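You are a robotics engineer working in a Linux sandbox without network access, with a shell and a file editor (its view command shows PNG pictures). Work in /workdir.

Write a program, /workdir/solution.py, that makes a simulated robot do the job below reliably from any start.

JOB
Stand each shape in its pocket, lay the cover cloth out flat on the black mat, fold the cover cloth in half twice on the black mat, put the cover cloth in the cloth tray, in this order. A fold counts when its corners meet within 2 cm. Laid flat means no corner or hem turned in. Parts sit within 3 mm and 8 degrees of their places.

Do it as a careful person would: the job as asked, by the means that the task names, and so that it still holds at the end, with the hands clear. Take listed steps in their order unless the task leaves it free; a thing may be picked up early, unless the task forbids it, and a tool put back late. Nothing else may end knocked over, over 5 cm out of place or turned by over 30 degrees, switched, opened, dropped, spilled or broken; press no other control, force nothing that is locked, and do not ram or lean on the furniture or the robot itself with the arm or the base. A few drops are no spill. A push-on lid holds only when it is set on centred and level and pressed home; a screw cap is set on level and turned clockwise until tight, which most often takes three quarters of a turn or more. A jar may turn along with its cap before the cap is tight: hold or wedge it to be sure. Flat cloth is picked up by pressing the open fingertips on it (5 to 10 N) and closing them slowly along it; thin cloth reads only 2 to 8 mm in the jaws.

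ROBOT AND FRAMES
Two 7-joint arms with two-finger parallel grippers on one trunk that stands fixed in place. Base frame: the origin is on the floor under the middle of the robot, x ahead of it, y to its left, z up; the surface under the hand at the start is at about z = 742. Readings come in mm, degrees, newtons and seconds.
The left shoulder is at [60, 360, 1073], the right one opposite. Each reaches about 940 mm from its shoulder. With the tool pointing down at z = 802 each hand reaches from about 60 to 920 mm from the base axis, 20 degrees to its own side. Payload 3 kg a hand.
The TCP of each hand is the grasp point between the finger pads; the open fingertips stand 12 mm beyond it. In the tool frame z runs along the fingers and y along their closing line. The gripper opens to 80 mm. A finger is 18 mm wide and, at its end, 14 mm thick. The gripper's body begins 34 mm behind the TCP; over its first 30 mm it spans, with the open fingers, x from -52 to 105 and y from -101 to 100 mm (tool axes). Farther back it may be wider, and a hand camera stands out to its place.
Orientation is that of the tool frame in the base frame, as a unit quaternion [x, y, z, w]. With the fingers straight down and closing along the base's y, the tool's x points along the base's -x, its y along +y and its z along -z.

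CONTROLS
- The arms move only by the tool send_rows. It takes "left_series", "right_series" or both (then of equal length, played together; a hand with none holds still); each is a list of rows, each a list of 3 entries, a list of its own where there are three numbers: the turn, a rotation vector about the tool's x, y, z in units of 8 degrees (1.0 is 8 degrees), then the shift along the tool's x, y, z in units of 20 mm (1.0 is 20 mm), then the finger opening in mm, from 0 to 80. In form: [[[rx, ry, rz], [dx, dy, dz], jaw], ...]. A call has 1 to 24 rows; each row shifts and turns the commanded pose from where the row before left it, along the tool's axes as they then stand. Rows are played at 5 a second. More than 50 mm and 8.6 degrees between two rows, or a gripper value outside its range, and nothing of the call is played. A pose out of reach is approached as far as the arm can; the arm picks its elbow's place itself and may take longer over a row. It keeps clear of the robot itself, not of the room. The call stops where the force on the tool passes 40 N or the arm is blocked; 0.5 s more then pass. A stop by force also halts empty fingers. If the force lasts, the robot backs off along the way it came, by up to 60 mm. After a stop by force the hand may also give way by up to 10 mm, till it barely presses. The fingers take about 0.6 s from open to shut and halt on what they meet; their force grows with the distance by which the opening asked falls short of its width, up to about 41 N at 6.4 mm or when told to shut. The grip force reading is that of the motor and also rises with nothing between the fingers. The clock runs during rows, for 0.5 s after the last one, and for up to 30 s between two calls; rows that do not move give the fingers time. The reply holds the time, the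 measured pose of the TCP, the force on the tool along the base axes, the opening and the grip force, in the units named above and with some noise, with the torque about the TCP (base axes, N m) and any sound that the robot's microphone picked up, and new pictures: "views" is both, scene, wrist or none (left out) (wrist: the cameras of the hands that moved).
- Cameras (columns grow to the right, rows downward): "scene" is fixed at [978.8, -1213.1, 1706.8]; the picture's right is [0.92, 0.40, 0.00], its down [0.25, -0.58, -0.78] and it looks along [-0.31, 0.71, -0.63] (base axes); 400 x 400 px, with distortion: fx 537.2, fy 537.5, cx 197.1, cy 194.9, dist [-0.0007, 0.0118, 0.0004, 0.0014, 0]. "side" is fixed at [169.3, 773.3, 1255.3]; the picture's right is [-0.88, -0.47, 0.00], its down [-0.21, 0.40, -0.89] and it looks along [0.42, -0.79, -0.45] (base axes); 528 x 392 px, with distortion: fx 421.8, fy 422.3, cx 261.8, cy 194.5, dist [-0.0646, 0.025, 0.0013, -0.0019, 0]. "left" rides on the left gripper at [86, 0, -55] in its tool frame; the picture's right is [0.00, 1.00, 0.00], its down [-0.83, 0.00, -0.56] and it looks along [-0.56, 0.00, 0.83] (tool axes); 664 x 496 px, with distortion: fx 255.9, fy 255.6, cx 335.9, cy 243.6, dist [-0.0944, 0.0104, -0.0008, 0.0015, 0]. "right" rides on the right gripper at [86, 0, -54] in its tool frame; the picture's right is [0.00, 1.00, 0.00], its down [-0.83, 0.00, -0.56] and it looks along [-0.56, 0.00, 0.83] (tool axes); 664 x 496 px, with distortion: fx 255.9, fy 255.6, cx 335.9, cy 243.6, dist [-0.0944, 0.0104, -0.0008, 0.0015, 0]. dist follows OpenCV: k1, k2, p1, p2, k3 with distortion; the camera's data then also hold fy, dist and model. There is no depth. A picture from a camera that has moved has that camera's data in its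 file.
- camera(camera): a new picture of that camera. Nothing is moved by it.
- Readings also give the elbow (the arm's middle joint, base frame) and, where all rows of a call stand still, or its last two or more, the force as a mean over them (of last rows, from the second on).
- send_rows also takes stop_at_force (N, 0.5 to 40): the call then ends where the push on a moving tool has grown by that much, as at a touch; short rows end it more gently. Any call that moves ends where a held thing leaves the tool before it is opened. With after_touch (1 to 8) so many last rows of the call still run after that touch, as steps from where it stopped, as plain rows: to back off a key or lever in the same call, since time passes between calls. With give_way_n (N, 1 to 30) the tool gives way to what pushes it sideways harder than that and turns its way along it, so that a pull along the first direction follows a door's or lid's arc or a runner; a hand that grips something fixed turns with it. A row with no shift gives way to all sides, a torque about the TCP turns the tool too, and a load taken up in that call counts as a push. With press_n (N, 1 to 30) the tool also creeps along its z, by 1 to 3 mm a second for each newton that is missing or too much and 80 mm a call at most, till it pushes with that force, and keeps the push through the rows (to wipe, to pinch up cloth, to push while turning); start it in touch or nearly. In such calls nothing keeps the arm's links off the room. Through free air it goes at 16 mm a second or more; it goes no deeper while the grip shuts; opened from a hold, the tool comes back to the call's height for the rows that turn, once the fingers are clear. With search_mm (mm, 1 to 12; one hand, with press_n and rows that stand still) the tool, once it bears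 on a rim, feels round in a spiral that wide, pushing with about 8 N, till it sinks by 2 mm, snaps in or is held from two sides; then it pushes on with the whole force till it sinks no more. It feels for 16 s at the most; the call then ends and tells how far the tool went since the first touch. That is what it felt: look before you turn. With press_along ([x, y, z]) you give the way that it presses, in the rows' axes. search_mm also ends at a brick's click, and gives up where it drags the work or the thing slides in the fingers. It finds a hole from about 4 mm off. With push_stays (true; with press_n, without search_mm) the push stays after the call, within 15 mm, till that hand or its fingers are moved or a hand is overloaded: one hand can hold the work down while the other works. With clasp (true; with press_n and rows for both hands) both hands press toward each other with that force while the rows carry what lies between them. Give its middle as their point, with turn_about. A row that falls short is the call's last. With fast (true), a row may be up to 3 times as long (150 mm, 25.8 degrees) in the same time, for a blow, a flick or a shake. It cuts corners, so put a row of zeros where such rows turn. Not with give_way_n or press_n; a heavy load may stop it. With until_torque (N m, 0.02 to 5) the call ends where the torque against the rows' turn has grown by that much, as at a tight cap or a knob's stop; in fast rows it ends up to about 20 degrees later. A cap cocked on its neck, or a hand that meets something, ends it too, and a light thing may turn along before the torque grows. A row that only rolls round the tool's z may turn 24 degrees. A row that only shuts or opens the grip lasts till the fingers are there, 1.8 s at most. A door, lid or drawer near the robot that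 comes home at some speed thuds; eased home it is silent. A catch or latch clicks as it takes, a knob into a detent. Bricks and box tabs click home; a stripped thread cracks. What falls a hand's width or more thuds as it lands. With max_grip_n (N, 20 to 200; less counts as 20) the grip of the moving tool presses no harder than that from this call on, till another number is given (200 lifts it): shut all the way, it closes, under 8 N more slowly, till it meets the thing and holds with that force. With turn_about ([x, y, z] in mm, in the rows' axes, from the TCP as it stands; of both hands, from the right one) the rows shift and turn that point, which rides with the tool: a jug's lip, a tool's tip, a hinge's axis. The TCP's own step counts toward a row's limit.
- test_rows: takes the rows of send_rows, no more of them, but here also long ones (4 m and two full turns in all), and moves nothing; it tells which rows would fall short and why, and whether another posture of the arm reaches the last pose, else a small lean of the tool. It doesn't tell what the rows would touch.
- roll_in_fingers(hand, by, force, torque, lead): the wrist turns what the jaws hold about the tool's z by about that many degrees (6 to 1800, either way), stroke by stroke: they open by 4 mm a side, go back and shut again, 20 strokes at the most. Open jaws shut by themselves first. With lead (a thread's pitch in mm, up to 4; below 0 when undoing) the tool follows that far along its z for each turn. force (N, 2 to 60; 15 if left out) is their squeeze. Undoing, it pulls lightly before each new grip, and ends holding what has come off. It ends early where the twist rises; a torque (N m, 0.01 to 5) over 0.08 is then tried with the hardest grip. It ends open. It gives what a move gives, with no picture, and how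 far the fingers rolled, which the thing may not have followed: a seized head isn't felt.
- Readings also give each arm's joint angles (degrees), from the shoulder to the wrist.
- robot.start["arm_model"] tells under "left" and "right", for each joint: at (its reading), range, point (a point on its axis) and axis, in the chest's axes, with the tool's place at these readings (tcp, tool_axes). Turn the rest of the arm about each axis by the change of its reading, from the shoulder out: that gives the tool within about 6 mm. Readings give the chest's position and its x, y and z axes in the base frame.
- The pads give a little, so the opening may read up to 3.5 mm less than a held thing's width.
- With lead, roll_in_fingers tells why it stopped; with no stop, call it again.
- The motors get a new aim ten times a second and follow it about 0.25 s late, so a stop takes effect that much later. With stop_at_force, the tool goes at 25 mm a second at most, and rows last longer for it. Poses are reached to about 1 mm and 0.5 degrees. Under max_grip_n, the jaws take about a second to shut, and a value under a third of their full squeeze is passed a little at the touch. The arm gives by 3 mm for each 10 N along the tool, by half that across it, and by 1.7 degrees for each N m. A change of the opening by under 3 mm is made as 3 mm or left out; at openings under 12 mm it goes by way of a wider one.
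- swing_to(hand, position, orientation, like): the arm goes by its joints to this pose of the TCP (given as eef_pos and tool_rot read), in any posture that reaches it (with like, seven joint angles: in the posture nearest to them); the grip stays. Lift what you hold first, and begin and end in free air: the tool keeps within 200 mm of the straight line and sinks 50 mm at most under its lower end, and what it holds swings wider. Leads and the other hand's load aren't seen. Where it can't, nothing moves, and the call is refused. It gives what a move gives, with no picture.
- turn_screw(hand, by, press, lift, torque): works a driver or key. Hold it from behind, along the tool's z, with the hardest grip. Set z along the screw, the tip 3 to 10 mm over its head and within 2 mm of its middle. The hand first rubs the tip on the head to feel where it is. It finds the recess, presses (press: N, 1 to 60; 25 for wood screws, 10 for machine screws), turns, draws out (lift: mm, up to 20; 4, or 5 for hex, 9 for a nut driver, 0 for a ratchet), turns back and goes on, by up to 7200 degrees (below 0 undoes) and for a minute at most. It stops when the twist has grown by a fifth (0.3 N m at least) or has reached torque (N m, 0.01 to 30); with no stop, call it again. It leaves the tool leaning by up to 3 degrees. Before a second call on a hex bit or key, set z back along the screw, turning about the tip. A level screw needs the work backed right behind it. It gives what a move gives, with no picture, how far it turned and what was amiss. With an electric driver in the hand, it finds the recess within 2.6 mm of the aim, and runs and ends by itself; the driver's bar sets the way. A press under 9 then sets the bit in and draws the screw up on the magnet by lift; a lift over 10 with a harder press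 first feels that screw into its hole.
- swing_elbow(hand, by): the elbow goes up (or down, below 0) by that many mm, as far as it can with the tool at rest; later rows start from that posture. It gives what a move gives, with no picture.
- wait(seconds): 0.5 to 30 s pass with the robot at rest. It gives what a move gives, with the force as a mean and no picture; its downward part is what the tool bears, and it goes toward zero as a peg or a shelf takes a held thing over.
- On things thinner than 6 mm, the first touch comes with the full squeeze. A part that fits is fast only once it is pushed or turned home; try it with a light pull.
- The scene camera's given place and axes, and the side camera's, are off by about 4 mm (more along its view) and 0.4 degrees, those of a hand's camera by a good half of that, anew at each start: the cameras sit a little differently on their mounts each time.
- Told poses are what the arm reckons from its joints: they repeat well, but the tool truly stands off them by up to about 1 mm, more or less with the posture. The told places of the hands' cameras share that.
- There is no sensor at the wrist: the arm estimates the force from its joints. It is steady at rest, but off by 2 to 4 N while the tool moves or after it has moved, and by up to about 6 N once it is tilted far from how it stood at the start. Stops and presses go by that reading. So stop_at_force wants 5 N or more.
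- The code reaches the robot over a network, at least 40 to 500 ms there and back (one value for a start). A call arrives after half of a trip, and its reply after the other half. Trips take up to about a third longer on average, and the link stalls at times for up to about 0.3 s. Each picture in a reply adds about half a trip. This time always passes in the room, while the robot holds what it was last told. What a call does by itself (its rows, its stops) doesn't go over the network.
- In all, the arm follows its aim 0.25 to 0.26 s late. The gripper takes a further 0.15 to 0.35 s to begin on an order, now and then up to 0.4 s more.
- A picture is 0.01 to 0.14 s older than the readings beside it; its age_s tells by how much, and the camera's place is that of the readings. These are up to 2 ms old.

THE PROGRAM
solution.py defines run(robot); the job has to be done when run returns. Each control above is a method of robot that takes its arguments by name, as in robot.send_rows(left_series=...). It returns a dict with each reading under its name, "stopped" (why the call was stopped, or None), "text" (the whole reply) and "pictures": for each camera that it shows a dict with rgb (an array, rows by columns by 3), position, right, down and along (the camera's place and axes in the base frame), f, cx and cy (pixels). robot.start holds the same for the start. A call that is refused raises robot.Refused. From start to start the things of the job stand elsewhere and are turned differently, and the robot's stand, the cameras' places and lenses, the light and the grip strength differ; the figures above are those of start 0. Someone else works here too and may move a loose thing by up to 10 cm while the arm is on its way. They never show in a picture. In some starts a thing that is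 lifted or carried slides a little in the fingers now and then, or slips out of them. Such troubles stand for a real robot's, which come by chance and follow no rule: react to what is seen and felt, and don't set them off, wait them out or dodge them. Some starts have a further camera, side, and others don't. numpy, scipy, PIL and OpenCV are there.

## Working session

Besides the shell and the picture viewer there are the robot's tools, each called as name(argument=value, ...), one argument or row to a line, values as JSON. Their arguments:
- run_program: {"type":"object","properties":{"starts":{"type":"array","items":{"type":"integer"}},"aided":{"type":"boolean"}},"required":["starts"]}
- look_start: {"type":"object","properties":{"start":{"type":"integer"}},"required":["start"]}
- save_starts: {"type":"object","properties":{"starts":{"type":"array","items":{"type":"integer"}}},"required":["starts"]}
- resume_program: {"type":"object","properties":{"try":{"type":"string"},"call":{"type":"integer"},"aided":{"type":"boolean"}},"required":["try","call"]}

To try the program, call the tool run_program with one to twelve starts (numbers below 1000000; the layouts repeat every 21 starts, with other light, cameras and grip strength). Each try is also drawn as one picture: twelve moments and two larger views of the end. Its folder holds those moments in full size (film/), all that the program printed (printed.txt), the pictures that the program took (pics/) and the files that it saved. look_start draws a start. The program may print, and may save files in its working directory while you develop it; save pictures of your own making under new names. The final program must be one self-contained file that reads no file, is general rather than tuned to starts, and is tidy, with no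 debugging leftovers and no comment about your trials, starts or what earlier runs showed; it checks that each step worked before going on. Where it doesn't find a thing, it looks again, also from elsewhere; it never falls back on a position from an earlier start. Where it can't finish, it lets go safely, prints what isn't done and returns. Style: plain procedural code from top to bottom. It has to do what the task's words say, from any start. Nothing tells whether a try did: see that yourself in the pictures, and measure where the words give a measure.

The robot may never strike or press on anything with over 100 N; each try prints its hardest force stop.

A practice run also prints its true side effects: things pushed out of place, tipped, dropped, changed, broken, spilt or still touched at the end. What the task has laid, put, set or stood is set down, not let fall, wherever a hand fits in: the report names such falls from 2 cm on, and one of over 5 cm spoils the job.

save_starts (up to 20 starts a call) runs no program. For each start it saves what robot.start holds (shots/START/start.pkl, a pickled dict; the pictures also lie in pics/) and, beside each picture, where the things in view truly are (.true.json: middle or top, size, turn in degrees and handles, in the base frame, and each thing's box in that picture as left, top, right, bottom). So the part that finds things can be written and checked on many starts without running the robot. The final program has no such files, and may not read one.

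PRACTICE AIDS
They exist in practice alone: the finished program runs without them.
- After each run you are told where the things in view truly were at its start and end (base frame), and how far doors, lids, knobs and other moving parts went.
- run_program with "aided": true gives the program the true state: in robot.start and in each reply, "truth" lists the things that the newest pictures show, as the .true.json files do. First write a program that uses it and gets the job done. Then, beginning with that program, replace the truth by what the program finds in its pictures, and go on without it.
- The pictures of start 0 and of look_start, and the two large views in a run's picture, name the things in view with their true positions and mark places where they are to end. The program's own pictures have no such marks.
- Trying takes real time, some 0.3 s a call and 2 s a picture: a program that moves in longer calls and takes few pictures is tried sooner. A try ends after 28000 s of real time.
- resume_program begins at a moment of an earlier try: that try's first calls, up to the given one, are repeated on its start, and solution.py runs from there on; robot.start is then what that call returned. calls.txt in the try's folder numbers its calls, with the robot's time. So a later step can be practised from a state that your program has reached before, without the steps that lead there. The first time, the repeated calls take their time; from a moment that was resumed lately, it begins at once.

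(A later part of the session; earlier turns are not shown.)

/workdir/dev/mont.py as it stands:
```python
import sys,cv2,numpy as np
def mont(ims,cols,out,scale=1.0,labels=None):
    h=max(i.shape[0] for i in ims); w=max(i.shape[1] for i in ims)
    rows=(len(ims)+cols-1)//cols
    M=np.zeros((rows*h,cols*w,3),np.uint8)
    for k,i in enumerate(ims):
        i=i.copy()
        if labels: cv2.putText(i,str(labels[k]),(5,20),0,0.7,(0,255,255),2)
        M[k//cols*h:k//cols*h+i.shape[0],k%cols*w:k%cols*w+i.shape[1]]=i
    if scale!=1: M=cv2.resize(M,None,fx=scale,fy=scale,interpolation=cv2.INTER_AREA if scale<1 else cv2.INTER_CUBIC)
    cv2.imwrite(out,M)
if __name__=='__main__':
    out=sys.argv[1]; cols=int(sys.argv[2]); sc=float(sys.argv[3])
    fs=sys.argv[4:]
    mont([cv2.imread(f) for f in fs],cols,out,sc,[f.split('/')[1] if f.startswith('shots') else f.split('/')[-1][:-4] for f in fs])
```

View /workdir/out/m1.png

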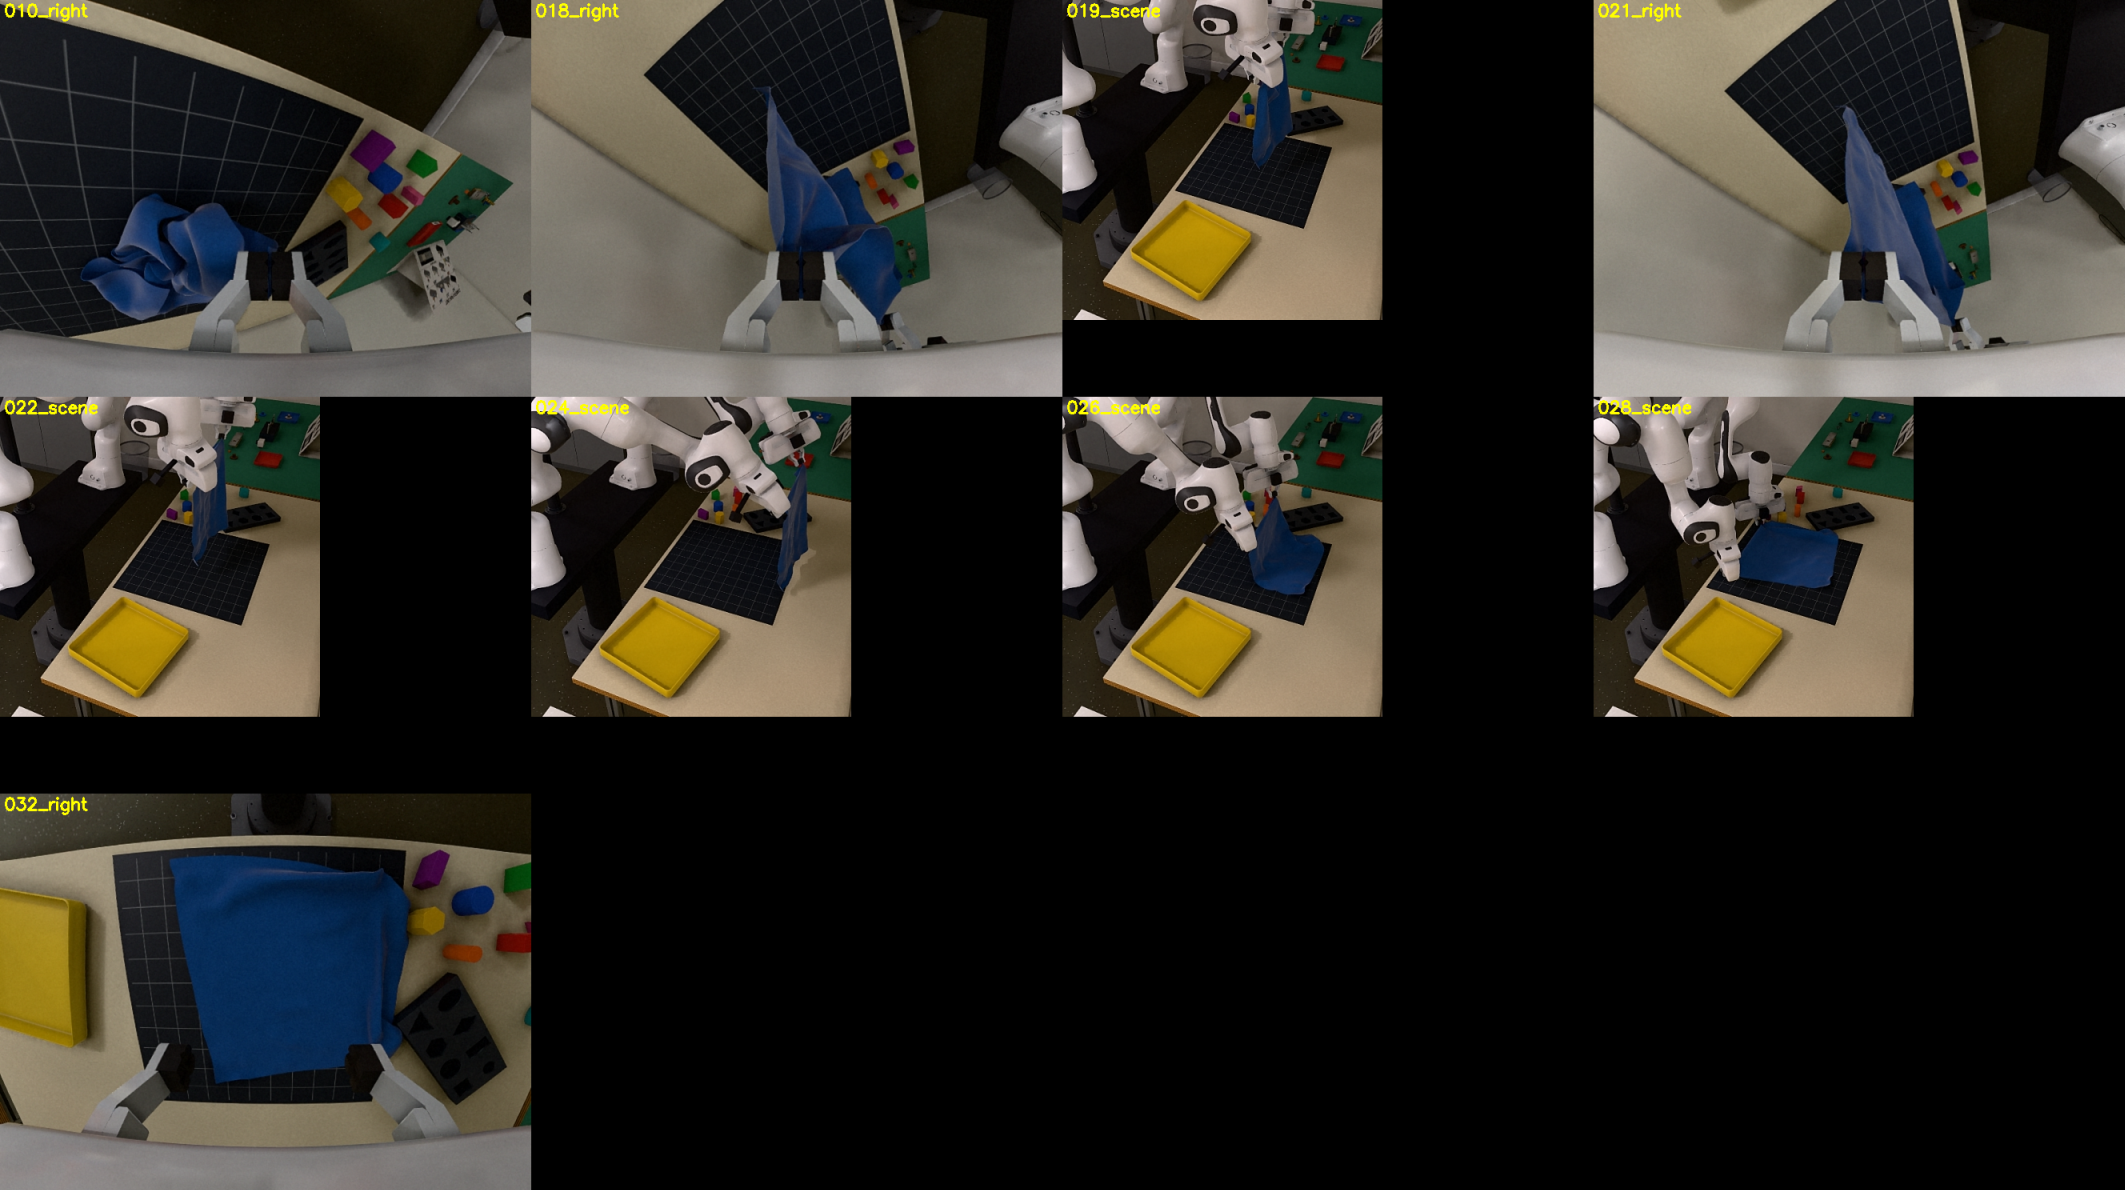

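```bash
cd /workdir; cat > dev/base1.py <<'E'
import time, pickle, json
import numpy as np
import cv2
from scipy.spatial.transform import Rotation as Rot
T0 = time.time()
LOG = open('log.txt', 'w')
def log(*a):
    print('%6.1f' % S.get('t', 0), *a, file=LOG, flush=True)
S = {}
HANDS = ('left', 'right')
SIDE = {'left': 1.0, 'right': -1.0}
AIM = {}
DOWN = np.diag([-1.0, 1.0, -1.0])
def unit(v):
    v = np.asarray(v, float)
    return v / max(np.linalg.norm(v), 1e-9)
def wrap(a): return (a + 180.0) % 360.0 - 180.0
def heading(v): return float(np.degrees(np.arctan2(v[1], v[0])))
def toward(a): return np.array([np.cos(np.radians(a)), np.sin(np.radians(a))])
def P(xy, z, yaw=0.0, lean=(0, 0), jaw=None):
    return np.array([xy[0], xy[1], z, yaw, lean[0], lean[1], np.nan if jaw is None else jaw], float)
def lean_matrix(l): return Rot.from_rotvec([l[1], -l[0], 0], degrees=True).as_matrix()
def axes(p): return lean_matrix(p[4:6]) @ Rot.from_euler('z', p[3], degrees=True).as_matrix() @ DOWN
def note(reply):
    S.update({k: v for k, v in reply.items() if k != 'pictures'})
    return reply
def at(hand):
    R = Rot.from_quat(S[hand + '_tool_rot']).as_matrix()
    lean = unit(R[:2, 2]) * np.degrees(np.arccos(np.clip(-R[2, 2], -1, 1)))
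    yaw = heading(-(lean_matrix(lean).T @ R)[:2, 0])
    pos = S[hand + '_eef_pos']
    ref = heading([pos[0] - 60, pos[1] - 360 * SIDE[hand]]) + SIDE[hand] * S[hand + '_joint angles'][6] * 1.0
    return np.array([*pos, ref + wrap(yaw - ref), *lean, AIM.get(hand, 0 if S[hand + '_grip_width'] < 12 else S[hand + '_grip_width'])])
def glide(robot, paths, step=40.0, **kw):
    paths = {h: [at(h)] + [np.array(p) for p in (w if isinstance(w, list) else [w])] for h, w in paths.items()}
    for w in paths.values():
        for a, b in zip(w, w[1:]):
            if np.isnan(b[6]): b[6] = a[6]
    series = {h: [] for h in paths}
    for k in range(1, len(next(iter(paths.values())))):
        n = 1
        for w in paths.values():
            d = w[k] - w[k - 1]
            n = max(n, np.linalg.norm(d[:3]) / step, (abs(d[3]) ** 2 + 1.3 * np.linalg.norm(d[4:6]) ** 2) ** .5 / 7.5)
        n = int(np.ceil(n))
        for h, w in paths.items():
            pts = np.linspace(w[k - 1], w[k], n + 1)
            for a, b in zip(pts, pts[1:]):
                R = axes(a)
                series[h].append([(Rot.from_matrix(R.T @ axes(b)).as_rotvec(degrees=True) / 8).tolist(), (R.T @ (b[:3] - a[:3]) / 20).tolist(), float(np.clip(w[k][6], 0, 80))])
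    n = len(next(iter(series.values())))
    for a in range(0, n, 24):
        r = note(robot.send_rows(**{h + '_series': s[a:a + 24] for h, s in series.items()}, **kw))
        if r['stopped']:
            log('   stopped:', r['stopped'][:110]); break
    for h, w in paths.items():
        AIM[h] = w[-1][6]
        log('  mv', h[0], np.round(w[-1]).astype(int).tolist(), 'err', np.round(at(h) - w[-1], 1)[:4].tolist(), 'F', S[h + '_wrist_force'], 'w', S[h + '_grip_width'], S[h + '_grip_force'], 'wall', round(time.time() - T0))
    return r
def jaws(robot, hand, seq, **kw):
    hands = [hand] if isinstance(hand, str) else hand
    r = note(robot.send_rows(**{h + '_series': [[[0, 0, 0], [0, 0, 0], float(j)] for j in seq] for h in hands}, **kw))
    for h in hands:
        AIM[h] = seq[-1]
        log('  jaw', h[0], seq, S[h + '_eef_pos'], 'F', S[h + '_wrist_force'], 'w', S[h + '_grip_width'], S[h + '_grip_force'], r['stopped'], r['text'].split('chest axes')[1].partition('\n')[2][:200])
    return r
def snap(robot, cam):
    return note(robot.camera(camera=cam))['pictures'][cam]
def truth(name):
    for t in S.get('truth', []):
        if t['name'] == name: return t
def cl(tag=''):
    c = truth('cover cloth')
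    if c: log('CLOTH', tag, [[int(v) for v in k] for k in c['own_corners']], c['lies_open'], c['top_z'], {k: v for k, v in c.items() if k not in ('name', 'own_corners', 'lies_open', 'top_z', 'centre', 'corners')}, 'out', [[int(v) for v in k] for k in c['corners']])
    return c
def yaw_for(hand, yaw, p):
    mid = heading([p[0] - 60, p[1] - 360 * SIDE[hand]]) - 45 * SIDE[hand]
    return mid + np.clip(wrap(yaw - mid), -150, 150)
def shifted(p, d=(0, 0), z=None, dz=0):
    q = np.array(p); q[:2] += d; q[2] = (q[2] if z is None else z) + dz; q[6] = np.nan
    return q
def pinch(robot, hand, k, d, inset=22, w=30, press=6, lean=(0, 0)):
    g = np.array(k[:2]) + inset * unit(d)
    yaw = yaw_for(hand, heading(d), g)
    glide(robot, {hand: [P(g, 850, yaw, lean, w), P(g, 764, yaw, lean, w)]})
    jaws(robot, hand, [w, w, w, 0], press_n=press)
E
cat > dev/e3.py <<'E'
def run(robot):
    note(robot.start); snap(robot, 'scene')
    c = cl('start'); m = np.array(truth('black mat')['top'])
    K = np.array(c['own_corners'])[:, :2]
    glide(robot, {'right': P((650, -350), 950), 'left': P((450, 100), 950)})
    pinch(robot, 'left', K[0], toward(50))
    snap(robot, 'left'); cl('p')
    glide(robot, {'left': [shifted(at('left'), z=830), P((440, -70), 880, 0, (0, -20))]})
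    snap(robot, 'left'); c = cl('one'); K = np.array(c['own_corners'])[:, :2]
    pinch(robot, 'right', K[1], toward(145))
    glide(robot, {'right': shifted(at('right'), z=880)})
    y = m[1]
    two = lambda x, h, z, yaw, lx, ly: {'left': P((x, y + h), z, -yaw, (lx, -ly)), 'right': P((x, y - h), z, yaw, (lx, ly))}
    glide(robot, {'left': P((520, 0), 1100, -30, (0, -15)), 'right': P((700, -200), 1100, 100, (0, 15))}, step=30)
    glide(robot, two(m[0], 140, 1120, 60, 0, 15), step=30)
    snap(robot, 'scene'); cl('up')
    glide(robot, two(m[0], 190, 1120, 60, 0, 15), step=2, stop_at_force=5)
    snap(robot, 'right'); snap(robot, 'scene'); cl('taut')
    h = (at('left')[1] - at('right')[1]) / 2 - 5
    xf = m[0] - 30 + 150
    glide(robot, two(xf + 40, h, 1060, 45, 30, 10), step=25)
    snap(robot, 'scene'); cl('far')
    glide(robot, two(xf - 285, 165, 760, 45, 0, 0), step=25)
    snap(robot, 'right'); cl('down')
    jaws(robot, HANDS, [30])
    snap(robot, 'right')
    glide(robot, two(xf - 295, 175, 830, 45, 0, 0), step=25)
    snap(robot, 'right')
    glide(robot, {'left': P((450, 300), 1000), 'right': P((m[0] + 10, y), 960, 0, (-20, 0), 80)})
    snap(robot, 'right'); cl('end')
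E
cat dev/base1.py dev/e3.py > solution.py; tail -3 runs/004_start5/calls.txt
```

```text
26 49.3 s send_rows
27 51.5 s send_rows
28 51.6 s camera
```

resume_program(
  try="004_start5",
  call=28,
  aided=true,
)

```text
start 5: the program ran to its end; ended at 101 s after 27 calls; force stops 0; side effects: none; picture: runs/005_start5/film.png
truly, at the start (base frame, mm): shape board middle [726.0, 286.0, 750.0], turned -138.0 degrees; square prism middle [538.0, 350.0, 762.0], turned 6.0 degrees; thick cylinder middle [480.0, 256.0, 758.0], turned -84.0 degrees; hexagonal prism middle [514.0, 175.0, 761.0], turned 121.0 degrees; triangular prism middle [444.0, 339.0, 760.0], turned -114.0 degrees; thin cylinder middle [558.0, 244.0, 765.0], turned 81.0 degrees; flat slab middle [442.0, 179.0, 758.0], turned -108.0 degrees; diamond prism middle [512.0, 408.0, 760.0], turned -23.0 degrees; oval prism middle [674.0, 461.0, 759.0], turned -97.0 degrees; cover cloth middle [652.0, -38.0, 763.0], its own corners [[544.0, 43.0, 750.0], [596.0, -104.0, 743.0], [652.0, -55.0, 793.0], [719.0, 68.0, 743.0]], 28% lying open; black mat top [630.0, -70.0, 742.0], turned -90.0 degrees; cloth tray top [572.0, -492.0, 744.0], turned -102.0 degrees; cloth tray middle [572.0, -492.0, 757.0], turned -102.0 degrees
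truly, at the end (base frame, mm): shape board middle [726.0, 286.0, 750.0], turned -138.0 degrees; square prism middle [538.0, 350.0, 762.0], turned 6.0 degrees; thick cylinder middle [480.0, 256.0, 758.0], turned -84.0 degrees; hexagonal prism middle [514.0, 175.0, 761.0], turned 121.0 degrees; triangular prism middle [444.0, 339.0, 760.0], turned -114.0 degrees; thin cylinder middle [558.0, 244.0, 765.0], turned 81.0 degrees; flat slab middle [442.0, 179.0, 758.0], turned -108.0 degrees; diamond prism middle [512.0, 408.0, 760.0], turned -23.0 degrees; oval prism middle [674.0, 461.0, 759.0], turned -97.0 degrees; cover cloth middle [589.0, 0.0, 746.0], its own corners [[422.0, -200.0, 743.0], [788.0, -148.0, 756.0], [715.0, 144.0, 748.0], [497.0, 69.0, 743.0]], 83% lying open; black mat top [630.0, -70.0, 742.0], turned -90.0 degrees; cloth tray top [572.0, -492.0, 744.0], turned -102.0 degrees
```

```bash
cd /workdir; d=$(ls -d runs/* | tail -1); echo $d; cat $d/log.txt; python3 dev/mont.py out/m1.png 4 0.7 $(ls $d/pics/*.png | grep -v 000_ | tail -12)
```

```text
runs/005_start5
  51.6 CLOTH start [[424, -197, 743], [786, -146, 763], [718, 146, 749], [506, 74, 743]] 0.82 772.0 {} out [[424, -197, 743], [786, -146, 763], [739, 164, 753], [450, 125, 749]]
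  54.9   mv r [650, -350, 950, 0, 0, 0, 80] err [0.7, 1.6, 0.5, -0.0] F [-1.0, -1.6, 2.3] w 79.7 0.1 wall 186
  54.9   mv l [450, 100, 950, 0, 0, 0, 40] err [0.7, 1.4, -0.6, 0.1] F [0.7, 0.5, -0.6] w 39.6 0.0 wall 186
  58.4   mv l [438, -180, 764, 50, 0, 0, 30] err [0.3, -1.9, 0.3, -0.2] F [0.6, -0.8, -0.2] w 29.5 0.1 wall 189
  60.5   jaw l [30, 30, 30, 0] [438.2, -181.8, 755.2] F [-0.4, -0.4, 1.9] w 0.0 31.8 None 
  60.5 CLOTH p [[419, -193, 742], [786, -146, 763], [718, 146, 749], [506, 74, 743]] 0.82 772.0 {} out [[419, -193, 742], [786, -146, 763], [739, 164, 753], [450, 125, 749]]
  63.2   mv l [440, -70, 880, 0, 0, -20, 0] err [0.8, 0.3, -0.4, -0.3] F [0.5, -0.7, 1.1] w 0.0 31.7 wall 200
  63.2 CLOTH one [[421, -195, 743], [786, -146, 763], [718, 146, 749], [506, 74, 743]] 0.82 772.0 {} out [[421, -195, 743], [786, -146, 763], [739, 164, 753], [450, 125, 749]]
  69.4   mv r [768, -133, 764, 145, 0, 0, 30] err [-0.5, -1.6, 0.2, -0.2] F [-0.6, -1.3, 3.1] w 30.1 0.1 wall 209
  75.6   jaw r [30, 30, 30, 0] [768.0, -134.7, 756.3] F [-0.7, -2.0, 5.9] w 0.0 0.0 None 
  77.2   mv r [768, -135, 880, 145, 0, 0, 0] err [-0.6, 0.2, -1.2, 0.0] F [0.1, -0.2, 1.8] w 0.0 0.0 wall 238
  79.7   mv l [520, 0, 1100, -30, 0, -15, 0] err [0.7, -0.2, 0.0, 0.2] F [0.5, 0.0, -0.2] w 0.0 31.7 wall 240
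  79.7   mv r [700, -200, 1100, 100, 0, 15, 0] err [-0.7, 0.9, -0.8, 0.1] F [0.8, -0.6, 3.8] w 0.0 0.0 wall 240
  81.7   mv l [630, 70, 1120, -60, 0, -15, 0] err [0.4, 0.4, -0.7, -0.4] F [1.1, 0.1, 0.6] w 0.0 32.2 wall 242
  81.7   mv r [630, -210, 1120, 60, 0, 15, 0] err [0.5, -0.4, 0.2, -0.2] F [2.0, -2.1, 2.1] w 0.0 0.1 wall 242
  81.7 CLOTH up [[421, -195, 743], [789, -149, 755], [718, 146, 749], [506, 74, 743]] 0.82 772.0 {} out [[421, -195, 743], [789, -149, 755], [739, 164, 753], [450, 125, 749]]
  88.1   mv l [630, 120, 1120, -60, 0, -15, 0] err [-1.9, -0.5, -0.9, 0.2] F [0.6, -0.1, 1.6] w 0.0 31.9 wall 249
  88.1   mv r [630, -260, 1120, 60, 0, 15, 0] err [-1.6, 0.7, 0.0, 0.4] F [1.0, 0.1, 2.1] w 0.0 0.1 wall 249
  88.1 CLOTH taut [[421, -195, 743], [789, -149, 755], [718, 146, 749], [506, 74, 743]] 0.82 772.0 {} out [[421, -195, 743], [789, -149, 755], [739, 164, 753], [450, 125, 749]]
  90.7   mv l [790, 114, 1060, -45, 30, -10, 0] err [0.2, -0.2, -0.5, 0.3] F [-0.8, 0.0, -0.2] w 0.0 31.7 wall 254
  90.7   mv r [790, -254, 1060, 45, 30, 10, 0] err [0.0, -0.3, -1.1, -0.1] F [-0.7, -0.6, 4.1] w 0.0 0.1 wall 254
  90.7 CLOTH far [[421, -195, 743], [789, -149, 755], [718, 146, 749], [506, 74, 743]] 0.82 772.0 {} out [[421, -195, 743], [789, -149, 755], [739, 164, 753], [450, 125, 749]]
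  95.0   mv l [465, 95, 760, -45, 0, 0, 0] err [0.1, 1.2, 0.3, -0.2] F [0.8, -1.3, 1.4] w 0.0 31.7 wall 259
  95.0   mv r [465, -235, 760, 45, 0, 0, 0] err [-0.2, -1.2, -0.7, -0.3] F [0.7, -0.1, 2.0] w 0.0 0.0 wall 259
  95.0 CLOTH down [[421, -196, 743], [789, -149, 756], [718, 147, 749], [502, 74, 743]] 0.83 772.0 {} out [[421, -196, 743], [789, -149, 756], [739, 164, 753], [446, 127, 747]]
  96.7   jaw l [30] [464.5, 97.1, 760.1] F [1.0, -1.3, 1.1] w 30.1 0.1 None 
  96.7   jaw r [30] [465.1, -236.3, 759.4] F [0.8, -0.1, 1.8] w 30.1 0.0 None 
  98.0   mv l [455, 105, 830, -45, 0, 0, 30] err [-0.3, 0.1, -0.5, -0.1] F [1.0, -0.6, -0.9] w 30.1 0.2 wall 269
  98.0   mv r [455, -245, 830, 45, 0, 0, 30] err [0.5, 0.0, 0.0, 0.2] F [0.0, -1.6, 2.4] w 30.1 0.1 wall 269
 100.6   mv l [450, 300, 1000, 0, 0, 0, 30] err [-0.4, 0.2, -0.5, 0.3] F [0.6, 0.2, -1.0] w 30.1 0.0 wall 272
 100.6   mv r [640, -70, 960, 0, -20, 0, 80] err [0.1, -0.1, 0.2, 0.0] F [0.4, -0.2, 1.4] w 79.9 0.0 wall 272
 100.6 CLOTH end [[422, -200, 743], [788, -148, 756], [715, 144, 748], [497, 69, 743]] 0.83 771.0 {} out [[422, -200, 743], [788, -148, 756], [739, 161, 756], [443, 120, 750]]
```

View /workdir/out/m1.png

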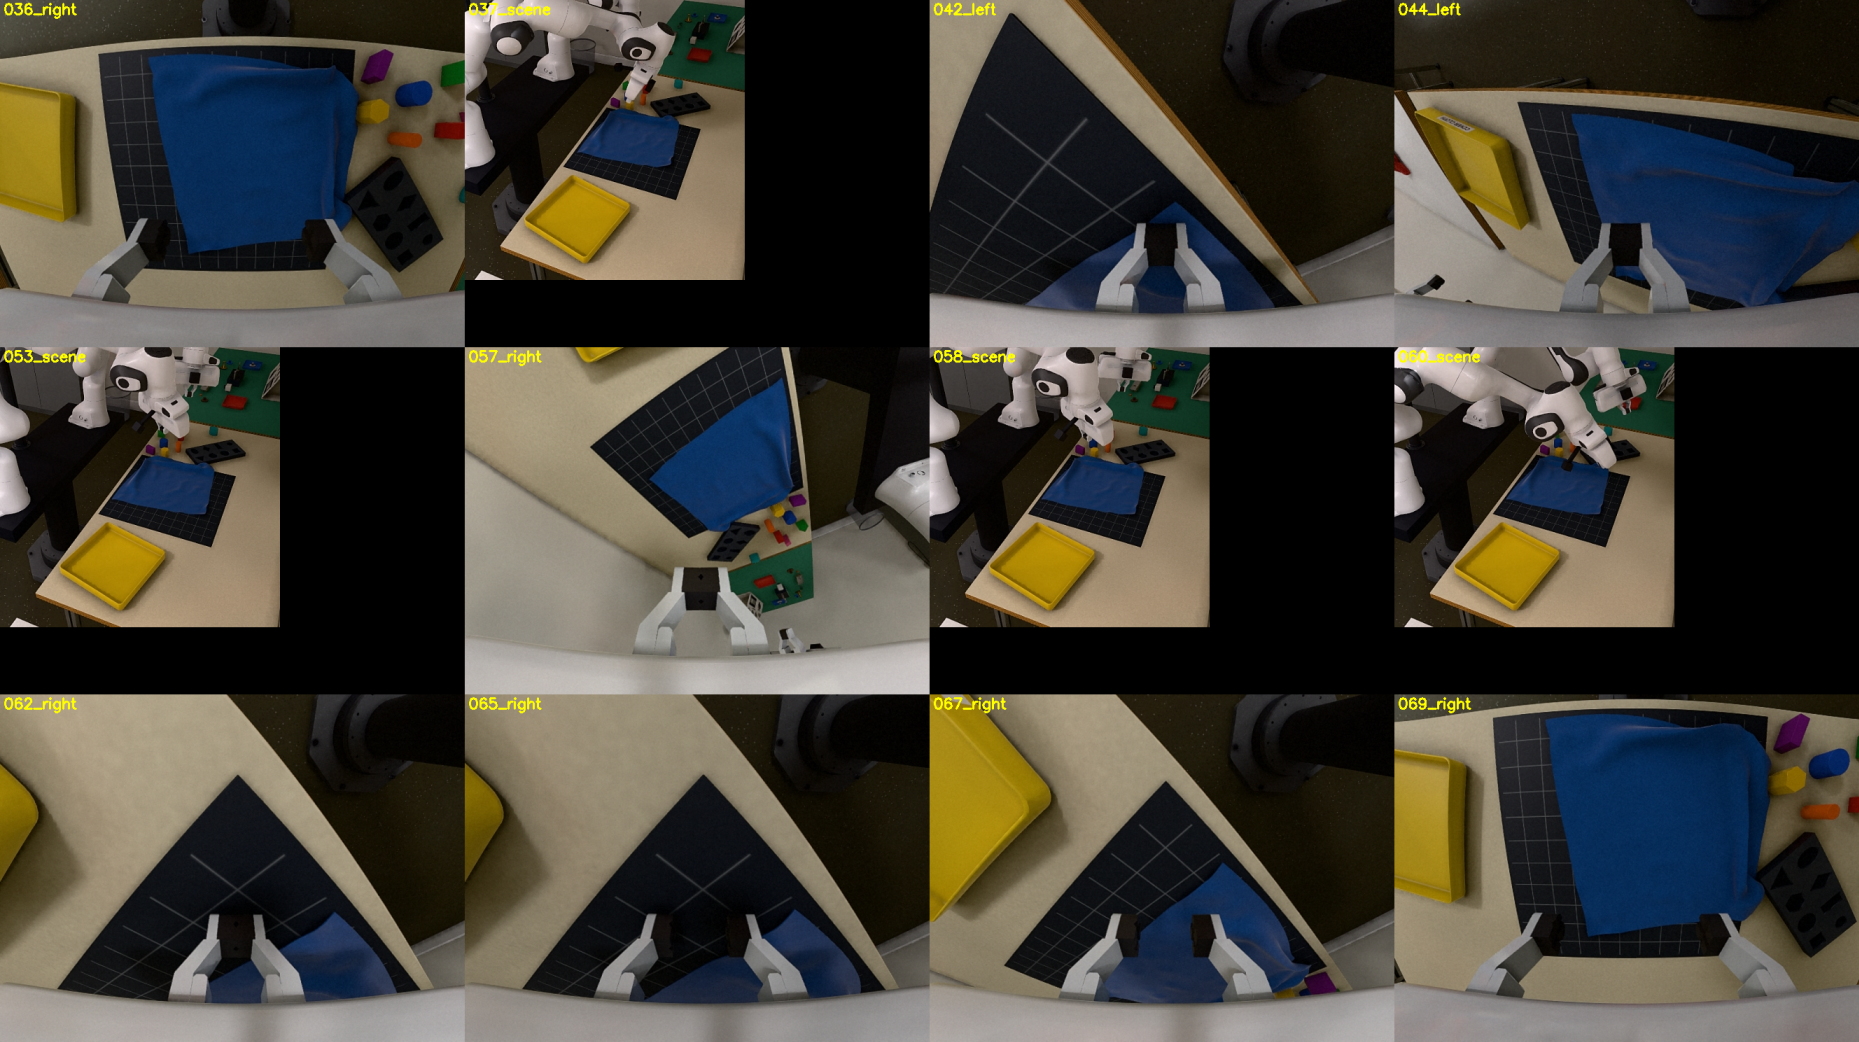

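```bash
cd /workdir; cat > dev/e4.py <<'E'
def run(robot):
    note(robot.start)
    tests = [(30, 8, 3), (30, 8, 30), (40, 8, 4), (40, 8, 40), (50, 8, 5), (20, 8, 3), (40, 5, 4), (40, 12, 4), (60, 8, 6)]
    spots = [(x, y) for x in (520, 600, 680) for y in (-120, -30, 60)]
    for (w, press, st), g in zip(tests, spots):
        log('TEST', w, press, st)
        glide(robot, {'right': [P(g, 800, 90, (0, 0), w), P(g, 760, 90, (0, 0), w)]})
        jaws(robot, 'right', [w] * 6 + list(range(w - st, 0, -st)) + [0], press_n=press)
        glide(robot, {'right': shifted(at('right'), z=775)})
        snap(robot, 'right'); log('top', truth('cover cloth')['top_z'])
        glide(robot, {'right': shifted(at('right'), z=756)})
        jaws(robot, 'right', [w])
        glide(robot, {'right': shifted(at('right'), z=790)})
    glide(robot, {'right': P((640, -70), 960, 0, (-20, 0), 80)})
    snap(robot, 'right'); cl('end')
E
cat dev/base1.py dev/e4.py > solution.py
```

```text
(no output)
```

resume_program(
  try="004_start5",
  call=28,
  aided=true,
)

```text
start 5: the program ran to its end; ended at 189 s after 65 calls; force stops 0; side effects: none; picture: runs/006_start5/film.png
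truly, at the start (base frame, mm): shape board middle [726.0, 286.0, 750.0], turned -138.0 degrees; square prism middle [538.0, 350.0, 762.0], turned 6.0 degrees; thick cylinder middle [480.0, 256.0, 758.0], turned -84.0 degrees; hexagonal prism middle [514.0, 175.0, 761.0], turned 121.0 degrees; triangular prism middle [444.0, 339.0, 760.0], turned -114.0 degrees; thin cylinder middle [558.0, 244.0, 765.0], turned 81.0 degrees; flat slab middle [442.0, 179.0, 758.0], turned -108.0 degrees; diamond prism middle [512.0, 408.0, 760.0], turned -23.0 degrees; oval prism middle [674.0, 461.0, 759.0], turned -97.0 degrees; cover cloth middle [652.0, -38.0, 763.0], its own corners [[544.0, 43.0, 750.0], [596.0, -104.0, 743.0], [652.0, -55.0, 793.0], [719.0, 68.0, 743.0]], 28% lying open; black mat top [630.0, -70.0, 742.0], turned -90.0 degrees; cloth tray top [572.0, -492.0, 744.0], turned -102.0 degrees; cloth tray middle [572.0, -492.0, 757.0], turned -102.0 degrees
truly, at the end (base frame, mm): shape board middle [726.0, 286.0, 750.0], turned -138.0 degrees; square prism middle [538.0, 350.0, 762.0], turned 6.0 degrees; thick cylinder middle [480.0, 256.0, 758.0], turned -84.0 degrees; hexagonal prism middle [514.0, 175.0, 761.0], turned 121.0 degrees; triangular prism middle [444.0, 339.0, 760.0], turned -114.0 degrees; thin cylinder middle [558.0, 244.0, 765.0], turned 81.0 degrees; flat slab middle [442.0, 179.0, 758.0], turned -108.0 degrees; diamond prism middle [512.0, 408.0, 760.0], turned -23.0 degrees; oval prism middle [674.0, 461.0, 759.0], turned -97.0 degrees; cover cloth middle [591.0, -6.0, 746.0], its own corners [[426.0, -205.0, 743.0], [779.0, -139.0, 761.0], [727.0, 151.0, 741.0], [511.0, 70.0, 743.0]], 80% lying open; black mat top [630.0, -70.0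, 742.0], turned -90.0 degrees; cloth tray top [572.0, -492.0, 744.0], turned -102.0 degrees
```

```bash
cd /workdir; d=$(ls -d runs/* | tail -1); echo $d; grep -A3 TEST $d/log.txt | sed 's/err.*\] F/F/' | grep -v '^--'; python3 dev/mont.py out/m1.png 5 0.55 $(ls $d/pics/*.png | grep -v 000_ | tail -10)
```

```text
runs/006_start5
  51.6 TEST 30 8 3
  55.1   mv r [520, -120, 760, 90, 0, 0, 30] F [0.9, -0.5, 2.5] w 29.9 0.0 wall 5
  65.3   jaw r [30, 30, 30, 30, 30, 30, 27, 24, 21, 18, 15, 12, 9, 6, 3, 0] [520.2, -119.1, 756.1] F [-1.8, -1.3, 8.3] w 7.2 28.7 None 
  66.1   mv r [520, -119, 775, 90, 0, 0, 0] F [-0.2, -2.3, 0.6] w 7.0 28.4 wall 42
  69.2 TEST 30 8 30
  70.8   mv r [520, -30, 760, 90, 0, 0, 30] F [-0.1, -0.6, 3.9] w 30.1 0.0 wall 53
  77.6   jaw r [30, 30, 30, 30, 30, 30, 0] [519.7, -28.6, 755.9] F [-1.1, -0.2, 8.4] w 2.2 5.1 None 
  78.4   mv r [520, -29, 775, 90, 0, 0, 0] F [0.8, -1.1, 2.7] w 2.2 4.5 wall 78
  81.5 TEST 40 8 4
  83.0   mv r [520, 60, 760, 90, 0, 0, 40] F [1.4, -1.9, 0.6] w 40.1 0.1 wall 91
  98.6   jaw r [40, 40, 40, 40, 40, 40, 36, 32, 28, 24, 20, 16, 12, 8, 4, 0] [520.4, 61.9, 756.1] F [-0.5, -2.1, 9.3] w 2.0 21.3 None 
  99.5   mv r [520, 62, 775, 90, 0, 0, 0] F [-0.6, -0.7, 1.0] w 2.0 20.9 wall 145
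 102.5 TEST 40 8 40
 104.5   mv r [600, -120, 760, 90, 0, 0, 40] F [0.4, -0.6, 2.3] w 40.0 0.0 wall 159
 111.3   jaw r [40, 40, 40, 40, 40, 40, 0] [600.8, -119.3, 755.9] F [0.2, -1.2, 7.2] w 2.2 4.2 None 
 112.1   mv r [601, -119, 775, 90, 0, 0, 0] F [0.5, 0.3, 2.4] w 2.2 4.8 wall 183
 115.3 TEST 50 8 5
 116.9   mv r [600, -30, 760, 90, 0, 0, 50] F [1.1, -2.0, 1.3] w 50.0 0.0 wall 200
 123.9   jaw r [50, 50, 50, 50, 50, 50, 45, 40, 35, 30, 25, 20, 15, 10, 5, 0] [601.2, -28.9, 756.0] F [0.3, -3.5, 8.6] w 2.0 41.0 None 
 124.7   mv r [601, -29, 775, 90, 0, 0, 0] F [-0.4, -1.8, 1.3] w 2.0 40.8 wall 224
 128.0 TEST 20 8 3
 129.5   mv r [600, 60, 760, 90, 0, 0, 20] F [-0.2, -0.2, 3.6] w 20.5 0.0 wall 238
 140.6   jaw r [20, 20, 20, 20, 20, 20, 17, 14, 11, 8, 5, 2, 0] [599.8, 60.5, 756.1] F [-1.1, 0.0, 8.0] w 0.0 32.1 None 
 141.4   mv r [600, 60, 775, 90, 0, 0, 0] F [0.2, -0.6, 3.3] w 0.0 31.9 wall 272
 144.5 TEST 40 5 4
 146.3   mv r [680, -120, 760, 90, 0, 0, 40] F [0.0, 0.4, 2.4] w 40.0 0.1 wall 281
 150.7   jaw r [40, 40, 40, 40, 40, 40, 36, 32, 28, 24, 20, 16, 12, 8, 4, 0] [678.9, -120.3, 756.1] F [0.7, 0.1, 5.2] w 2.0 27.5 None 
 151.7   mv r [679, -120, 775, 90, 0, 0, 0] F [-0.4, -1.0, 1.5] w 2.0 28.3 wall 296
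 154.7 TEST 40 12 4
 156.2   mv r [680, -30, 760, 90, 0, 0, 40] F [1.0, -1.5, 1.4] w 40.0 0.2 wall 307
 160.7   jaw r [40, 40, 40, 40, 40, 40, 36, 32, 28, 24, 20, 16, 12, 8, 4, 0] [680.8, -28.1, 756.0] F [1.2, -0.8, 11.4] w 1.8 40.7 None 
 161.6   mv r [681, -28, 775, 90, 0, 0, 0] F [-0.3, -0.6, 1.3] w 1.8 41.1 wall 324
 164.9 TEST 60 8 6
 166.5   mv r [680, 60, 760, 90, 0, 0, 60] F [1.4, -0.2, 2.2] w 59.8 0.0 wall 335
 181.1   jaw r [60, 60, 60, 60, 60, 60, 54, 48, 42, 36, 30, 24, 18, 12, 6, 0] [680.7, 61.2, 756.2] F [0.2, 0.2, 9.1] w 2.3 5.5 None 
 181.9   mv r [681, 61, 775, 90, 0, 0, 0] F [0.6, -0.3, 2.6] w 2.3 6.3 wall 385
```

View /workdir/out/m1.png

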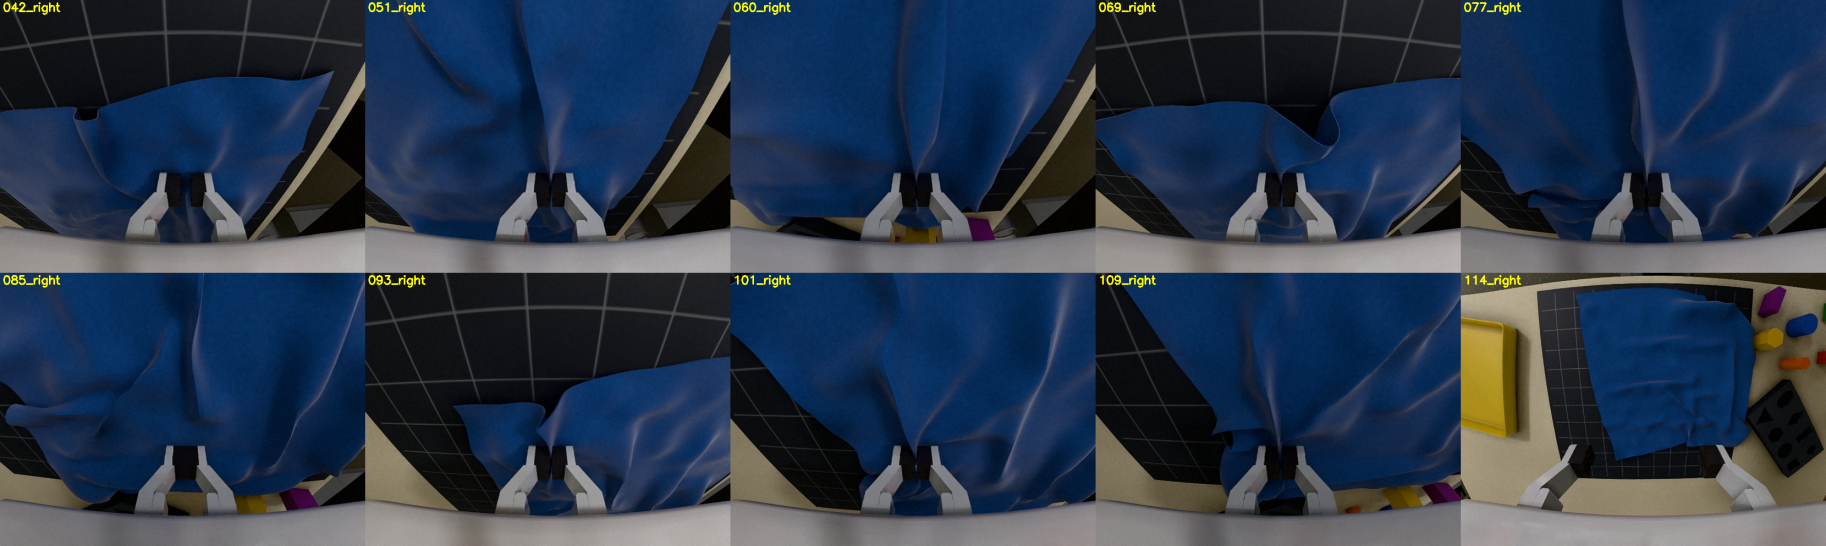

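```bash
cd /workdir; python3 - <<'E'
s=open('dev/base1.py').read()
s=s[:s.index('def pinch(')]
s+='''def pinch(robot, spots, w=40, press=8, st=8):
    """spots: hand -> (xy, yaw, lean)"""
    glide(robot, {h: [P(g, 820, yaw, lean, w), P(g, 759, yaw, lean, w)] for h, (g, yaw, lean) in spots.items()})
    jaws(robot, list(spots), [w] * 5, press_n=press)
    jaws(robot, list(spots), list(range(w - st, 0, -st)) + [0])
    return all(S[h + '_grip_width'] > 0.8 for h in spots)
def corner(hand, k, a, inset=24, lean=(0, 0)):
    g = np.array(k[:2]) + inset * toward(a)
    return {hand: (g, yaw_for(hand, a, g), lean)}
'''
open('dev/base1.py','w').write(s)
s=open('dev/e3.py').read()
s=s.replace("pinch(robot, 'left', K[0], toward(50))","assert pinch(robot, corner('left', K[0], 50)) or pinch(robot, corner('left', K[0], 50, 32), w=48)")
s=s.replace("pinch(robot, 'right', K[1], toward(145))","assert pinch(robot, corner('right', K[1], 145)) or pinch(robot, corner('right', K[1], 145, 32), w=48)")
s+='''    c = cl('flat'); K = np.array(c['own_corners'])[:, :2]
    glide(robot, two(xf - 285, 165, 900, 45, 0, 0))
    assert pinch(robot, {**corner('left', K[0], -45), **corner('right', K[1], 45)})
    snap(robot, 'right'); cl('pinched')
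    A = {h: at(h) for h in HANDS}
    B = {'left': K[3] + 24 * toward(-135), 'right': K[2] + 24 * toward(135)}
    def arc(ts):
        return {h: [P(A[h][:2] + (B[h] - A[h][:2]) * (1 - np.cos(t)) / 2, 762 + 115 * np.sin(t), A[h][3]) for t in np.radians(ts)] for h in HANDS}
    glide(robot, arc(range(15, 91, 15)), step=20)
    snap(robot, 'right'); snap(robot, 'scene'); cl('mid')
    glide(robot, arc(range(105, 181, 15)), step=20)
    snap(robot, 'right'); snap(robot, 'left'); snap(robot, 'scene'); cl('over')
    jaws(robot, HANDS, [25])
    glide(robot, {h: shifted(at(h), z=830) for h in HANDS}, step=15)
    snap(robot, 'right'); snap(robot, 'left'); cl('released')
    glide(robot, {'left': P((450, 300), 1000), 'right': P((m[0] + 70, y), 900, 0, (-20, 0), 80)})
    snap(robot, 'right'); cl('end')
'''
open('dev/e5.py','w').write(s)
E
cat dev/base1.py dev/e5.py > solution.py
```

```text
(no output)
```

resume_program(
  try="004_start5",
  call=28,
  aided=true,
)

```text
start 5: the program crashed; ended at 111 s after 32 calls; force stops 0; side effects: cover cloth is still touched; picture: runs/007_start5/film.png
truly, at the start (base frame, mm): shape board middle [726.0, 286.0, 750.0], turned -138.0 degrees; square prism middle [538.0, 350.0, 762.0], turned 6.0 degrees; thick cylinder middle [480.0, 256.0, 758.0], turned -84.0 degrees; hexagonal prism middle [514.0, 175.0, 761.0], turned 121.0 degrees; triangular prism middle [444.0, 339.0, 760.0], turned -114.0 degrees; thin cylinder middle [558.0, 244.0, 765.0], turned 81.0 degrees; flat slab middle [442.0, 179.0, 758.0], turned -108.0 degrees; diamond prism middle [512.0, 408.0, 760.0], turned -23.0 degrees; oval prism middle [674.0, 461.0, 759.0], turned -97.0 degrees; cover cloth middle [652.0, -38.0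, 763.0], its own corners [[544.0, 43.0, 750.0], [596.0, -104.0, 743.0], [652.0, -55.0, 793.0], [719.0, 68.0, 743.0]], 28% lying open; black mat top [630.0, -70.0, 742.0], turned -90.0 degrees; cloth tray top [572.0, -492.0, 744.0], turned -102.0 degrees; cloth tray middle [572.0, -492.0, 757.0], turned -102.0 degrees
truly, at the end (base frame, mm): shape board middle [726.0, 286.0, 750.0], turned -138.0 degrees; square prism middle [538.0, 350.0, 762.0], turned 6.0 degrees; thick cylinder middle [480.0, 256.0, 758.0], turned -84.0 degrees; hexagonal prism middle [514.0, 175.0, 761.0], turned 121.0 degrees; triangular prism middle [444.0, 339.0, 760.0], turned -114.0 degrees; thin cylinder middle [558.0, 244.0, 765.0], turned 81.0 degrees; flat slab middle [442.0, 179.0, 758.0], turned -108.0 degrees; diamond prism middle [512.0, 408.0, 760.0], turned -23.0 degrees; oval prism middle [674.0, 461.0, 759.0], turned -97.0 degrees; cover cloth middle [619.0, -83.0, 745.0], its own corners [[448.0, 104.0, 742.0], [459.0, -245.0, 750.0], [732.0, -273.0, 745.0], [744.0, 97.0, 743.0]], 80% lying open; black mat top [630.0, -70.0, 742.0], turned -90.0 degrees; cloth tray top [572.0, -492.0, 744.0], turned -102.0 degrees; cloth tray middle [572.0, -492.0, 757.0], turned -102.0 degrees
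Traceback (most recent call last):
  File "solution.py", line 123, in run
    assert pinch(robot, {**corner('left', K[0], -45), **corner('right', K[1], 45)})
           ~~~~~^^^^^^^^^^^^^^^^^^^^^^^^^^^^^^^^^^^^^^^^^^^^^^^^^^^^^^^^^^^^^^^^^^^
AssertionError
```

```bash
cd /workdir; d=$(ls -d runs/* | tail -1); echo $d; grep -E -A0 "jaw|CLOTH|stopped|1120" $d/log.txt | sed 's/{} out.*//' | grep -v '^--'; python3 dev/mont.py out/m1.png 5 0.6 $(ls $d/pics/*.png | grep -v 000_ | tail -20)
```

```text
runs/007_start5
  51.6 CLOTH start [[424, -197, 743], [786, -146, 763], [718, 146, 749], [506, 74, 743]] 0.82 772.0 
  58.5   jaw l [40, 40, 40, 40, 40] [440.9, -180.1, 755.0] F [0.7, -0.2, 7.6] w 39.8 0.7 None 
  61.3   jaw l [32, 24, 16, 8, 0] [441.4, -180.3, 754.9] F [0.2, -0.3, 7.8] w 2.0 41.0 None 
  61.3 CLOTH p [[426, -199, 748], [776, -154, 762], [718, 146, 749], [503, 72, 743]] 0.8 771.0 
  64.1 CLOTH one [[415, -71, 870], [719, -173, 762], [716, 146, 744], [501, 68, 743]] 0.67 875.0 
  70.9   jaw r [40, 40, 40, 40, 40] [699.0, -158.6, 756.2] F [-0.3, -0.9, 6.8] w 39.8 0.2 None 
  74.1   jaw r [32, 24, 16, 8, 0] [698.8, -158.5, 756.3] F [-1.1, -0.7, 7.0] w 2.0 34.9 None 
  80.1   mv l [630, 70, 1120, -60, 0, -15, 0] err [-0.8, -0.6, 0.1, 0.3] F [0.2, -1.1, 0.9] w 2.0 41.1 wall 86
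  80.1   mv r [630, -210, 1120, 60, 0, 15, 0] err [-0.4, -0.2, -0.7, 0.0] F [1.4, 0.1, 3.1] w 2.0 34.9 wall 86
  80.1 CLOTH up [[617, 88, 1107], [634, -233, 1114], [613, -231, 778], [628, 75, 789]] 0.15 1128.0 
  83.1    stopped: stopped in row 11 (left hand): the force on the tool changed by as much as was asked; the commanded pose now l
  83.1   mv l [630, 120, 1120, -60, 0, -15, 0] err [-0.3, -35.3, 0.4, 0.4] F [0.7, -3.9, 0.7] w 2.0 41.4 wall 96
  83.1   mv r [630, -260, 1120, 60, 0, 15, 0] err [-0.8, 35.3, -0.9, 0.2] F [1.8, 1.2, 1.3] w 2.0 35.2 wall 96
  83.1 CLOTH taut [[617, 103, 1108], [632, -248, 1114], [606, -240, 777], [627, 88, 788]] 0.11 1123.0 
  85.6 CLOTH far [[780, 94, 1043], [792, -241, 1057], [758, -250, 743], [807, 103, 745]] 0.12 1070.0 
  90.0 CLOTH down [[449, 107, 753], [453, -251, 764], [747, -272, 745], [755, 100, 743]] 0.82 764.0 
  92.7   jaw l [30] [464.6, 84.2, 762.2] F [0.5, 1.1, 0.6] w 29.9 0.0 None 
  92.7   jaw r [30] [462.6, -222.9, 760.7] F [-1.1, -2.2, 1.8] w 29.9 0.1 None 
  96.5 CLOTH end [[447, 105, 743], [450, -238, 773], [744, -272, 745], [753, 100, 743]] 0.86 773.0 
  96.5 CLOTH flat [[447, 105, 743], [450, -238, 773], [744, -272, 745], [753, 100, 743]] 0.86 773.0 
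 102.3   jaw l [40, 40, 40, 40, 40] [464.4, 88.8, 754.9] F [0.5, 0.4, 7.6] w 40.0 0.0 None 
 102.3   jaw r [40, 40, 40, 40, 40] [467.1, -221.3, 756.2] F [-1.2, -1.1, 10.5] w 39.6 0.0 None 
 110.6   jaw l [32, 24, 16, 8, 0] [464.6, 87.3, 755.0] F [1.3, -2.8, 6.1] w 2.2 28.9 None 
 110.6   jaw r [32, 24, 16, 8, 0] [466.8, -219.7, 756.3] F [0.0, 4.9, 9.4] w 0.0 22.0 None 
```

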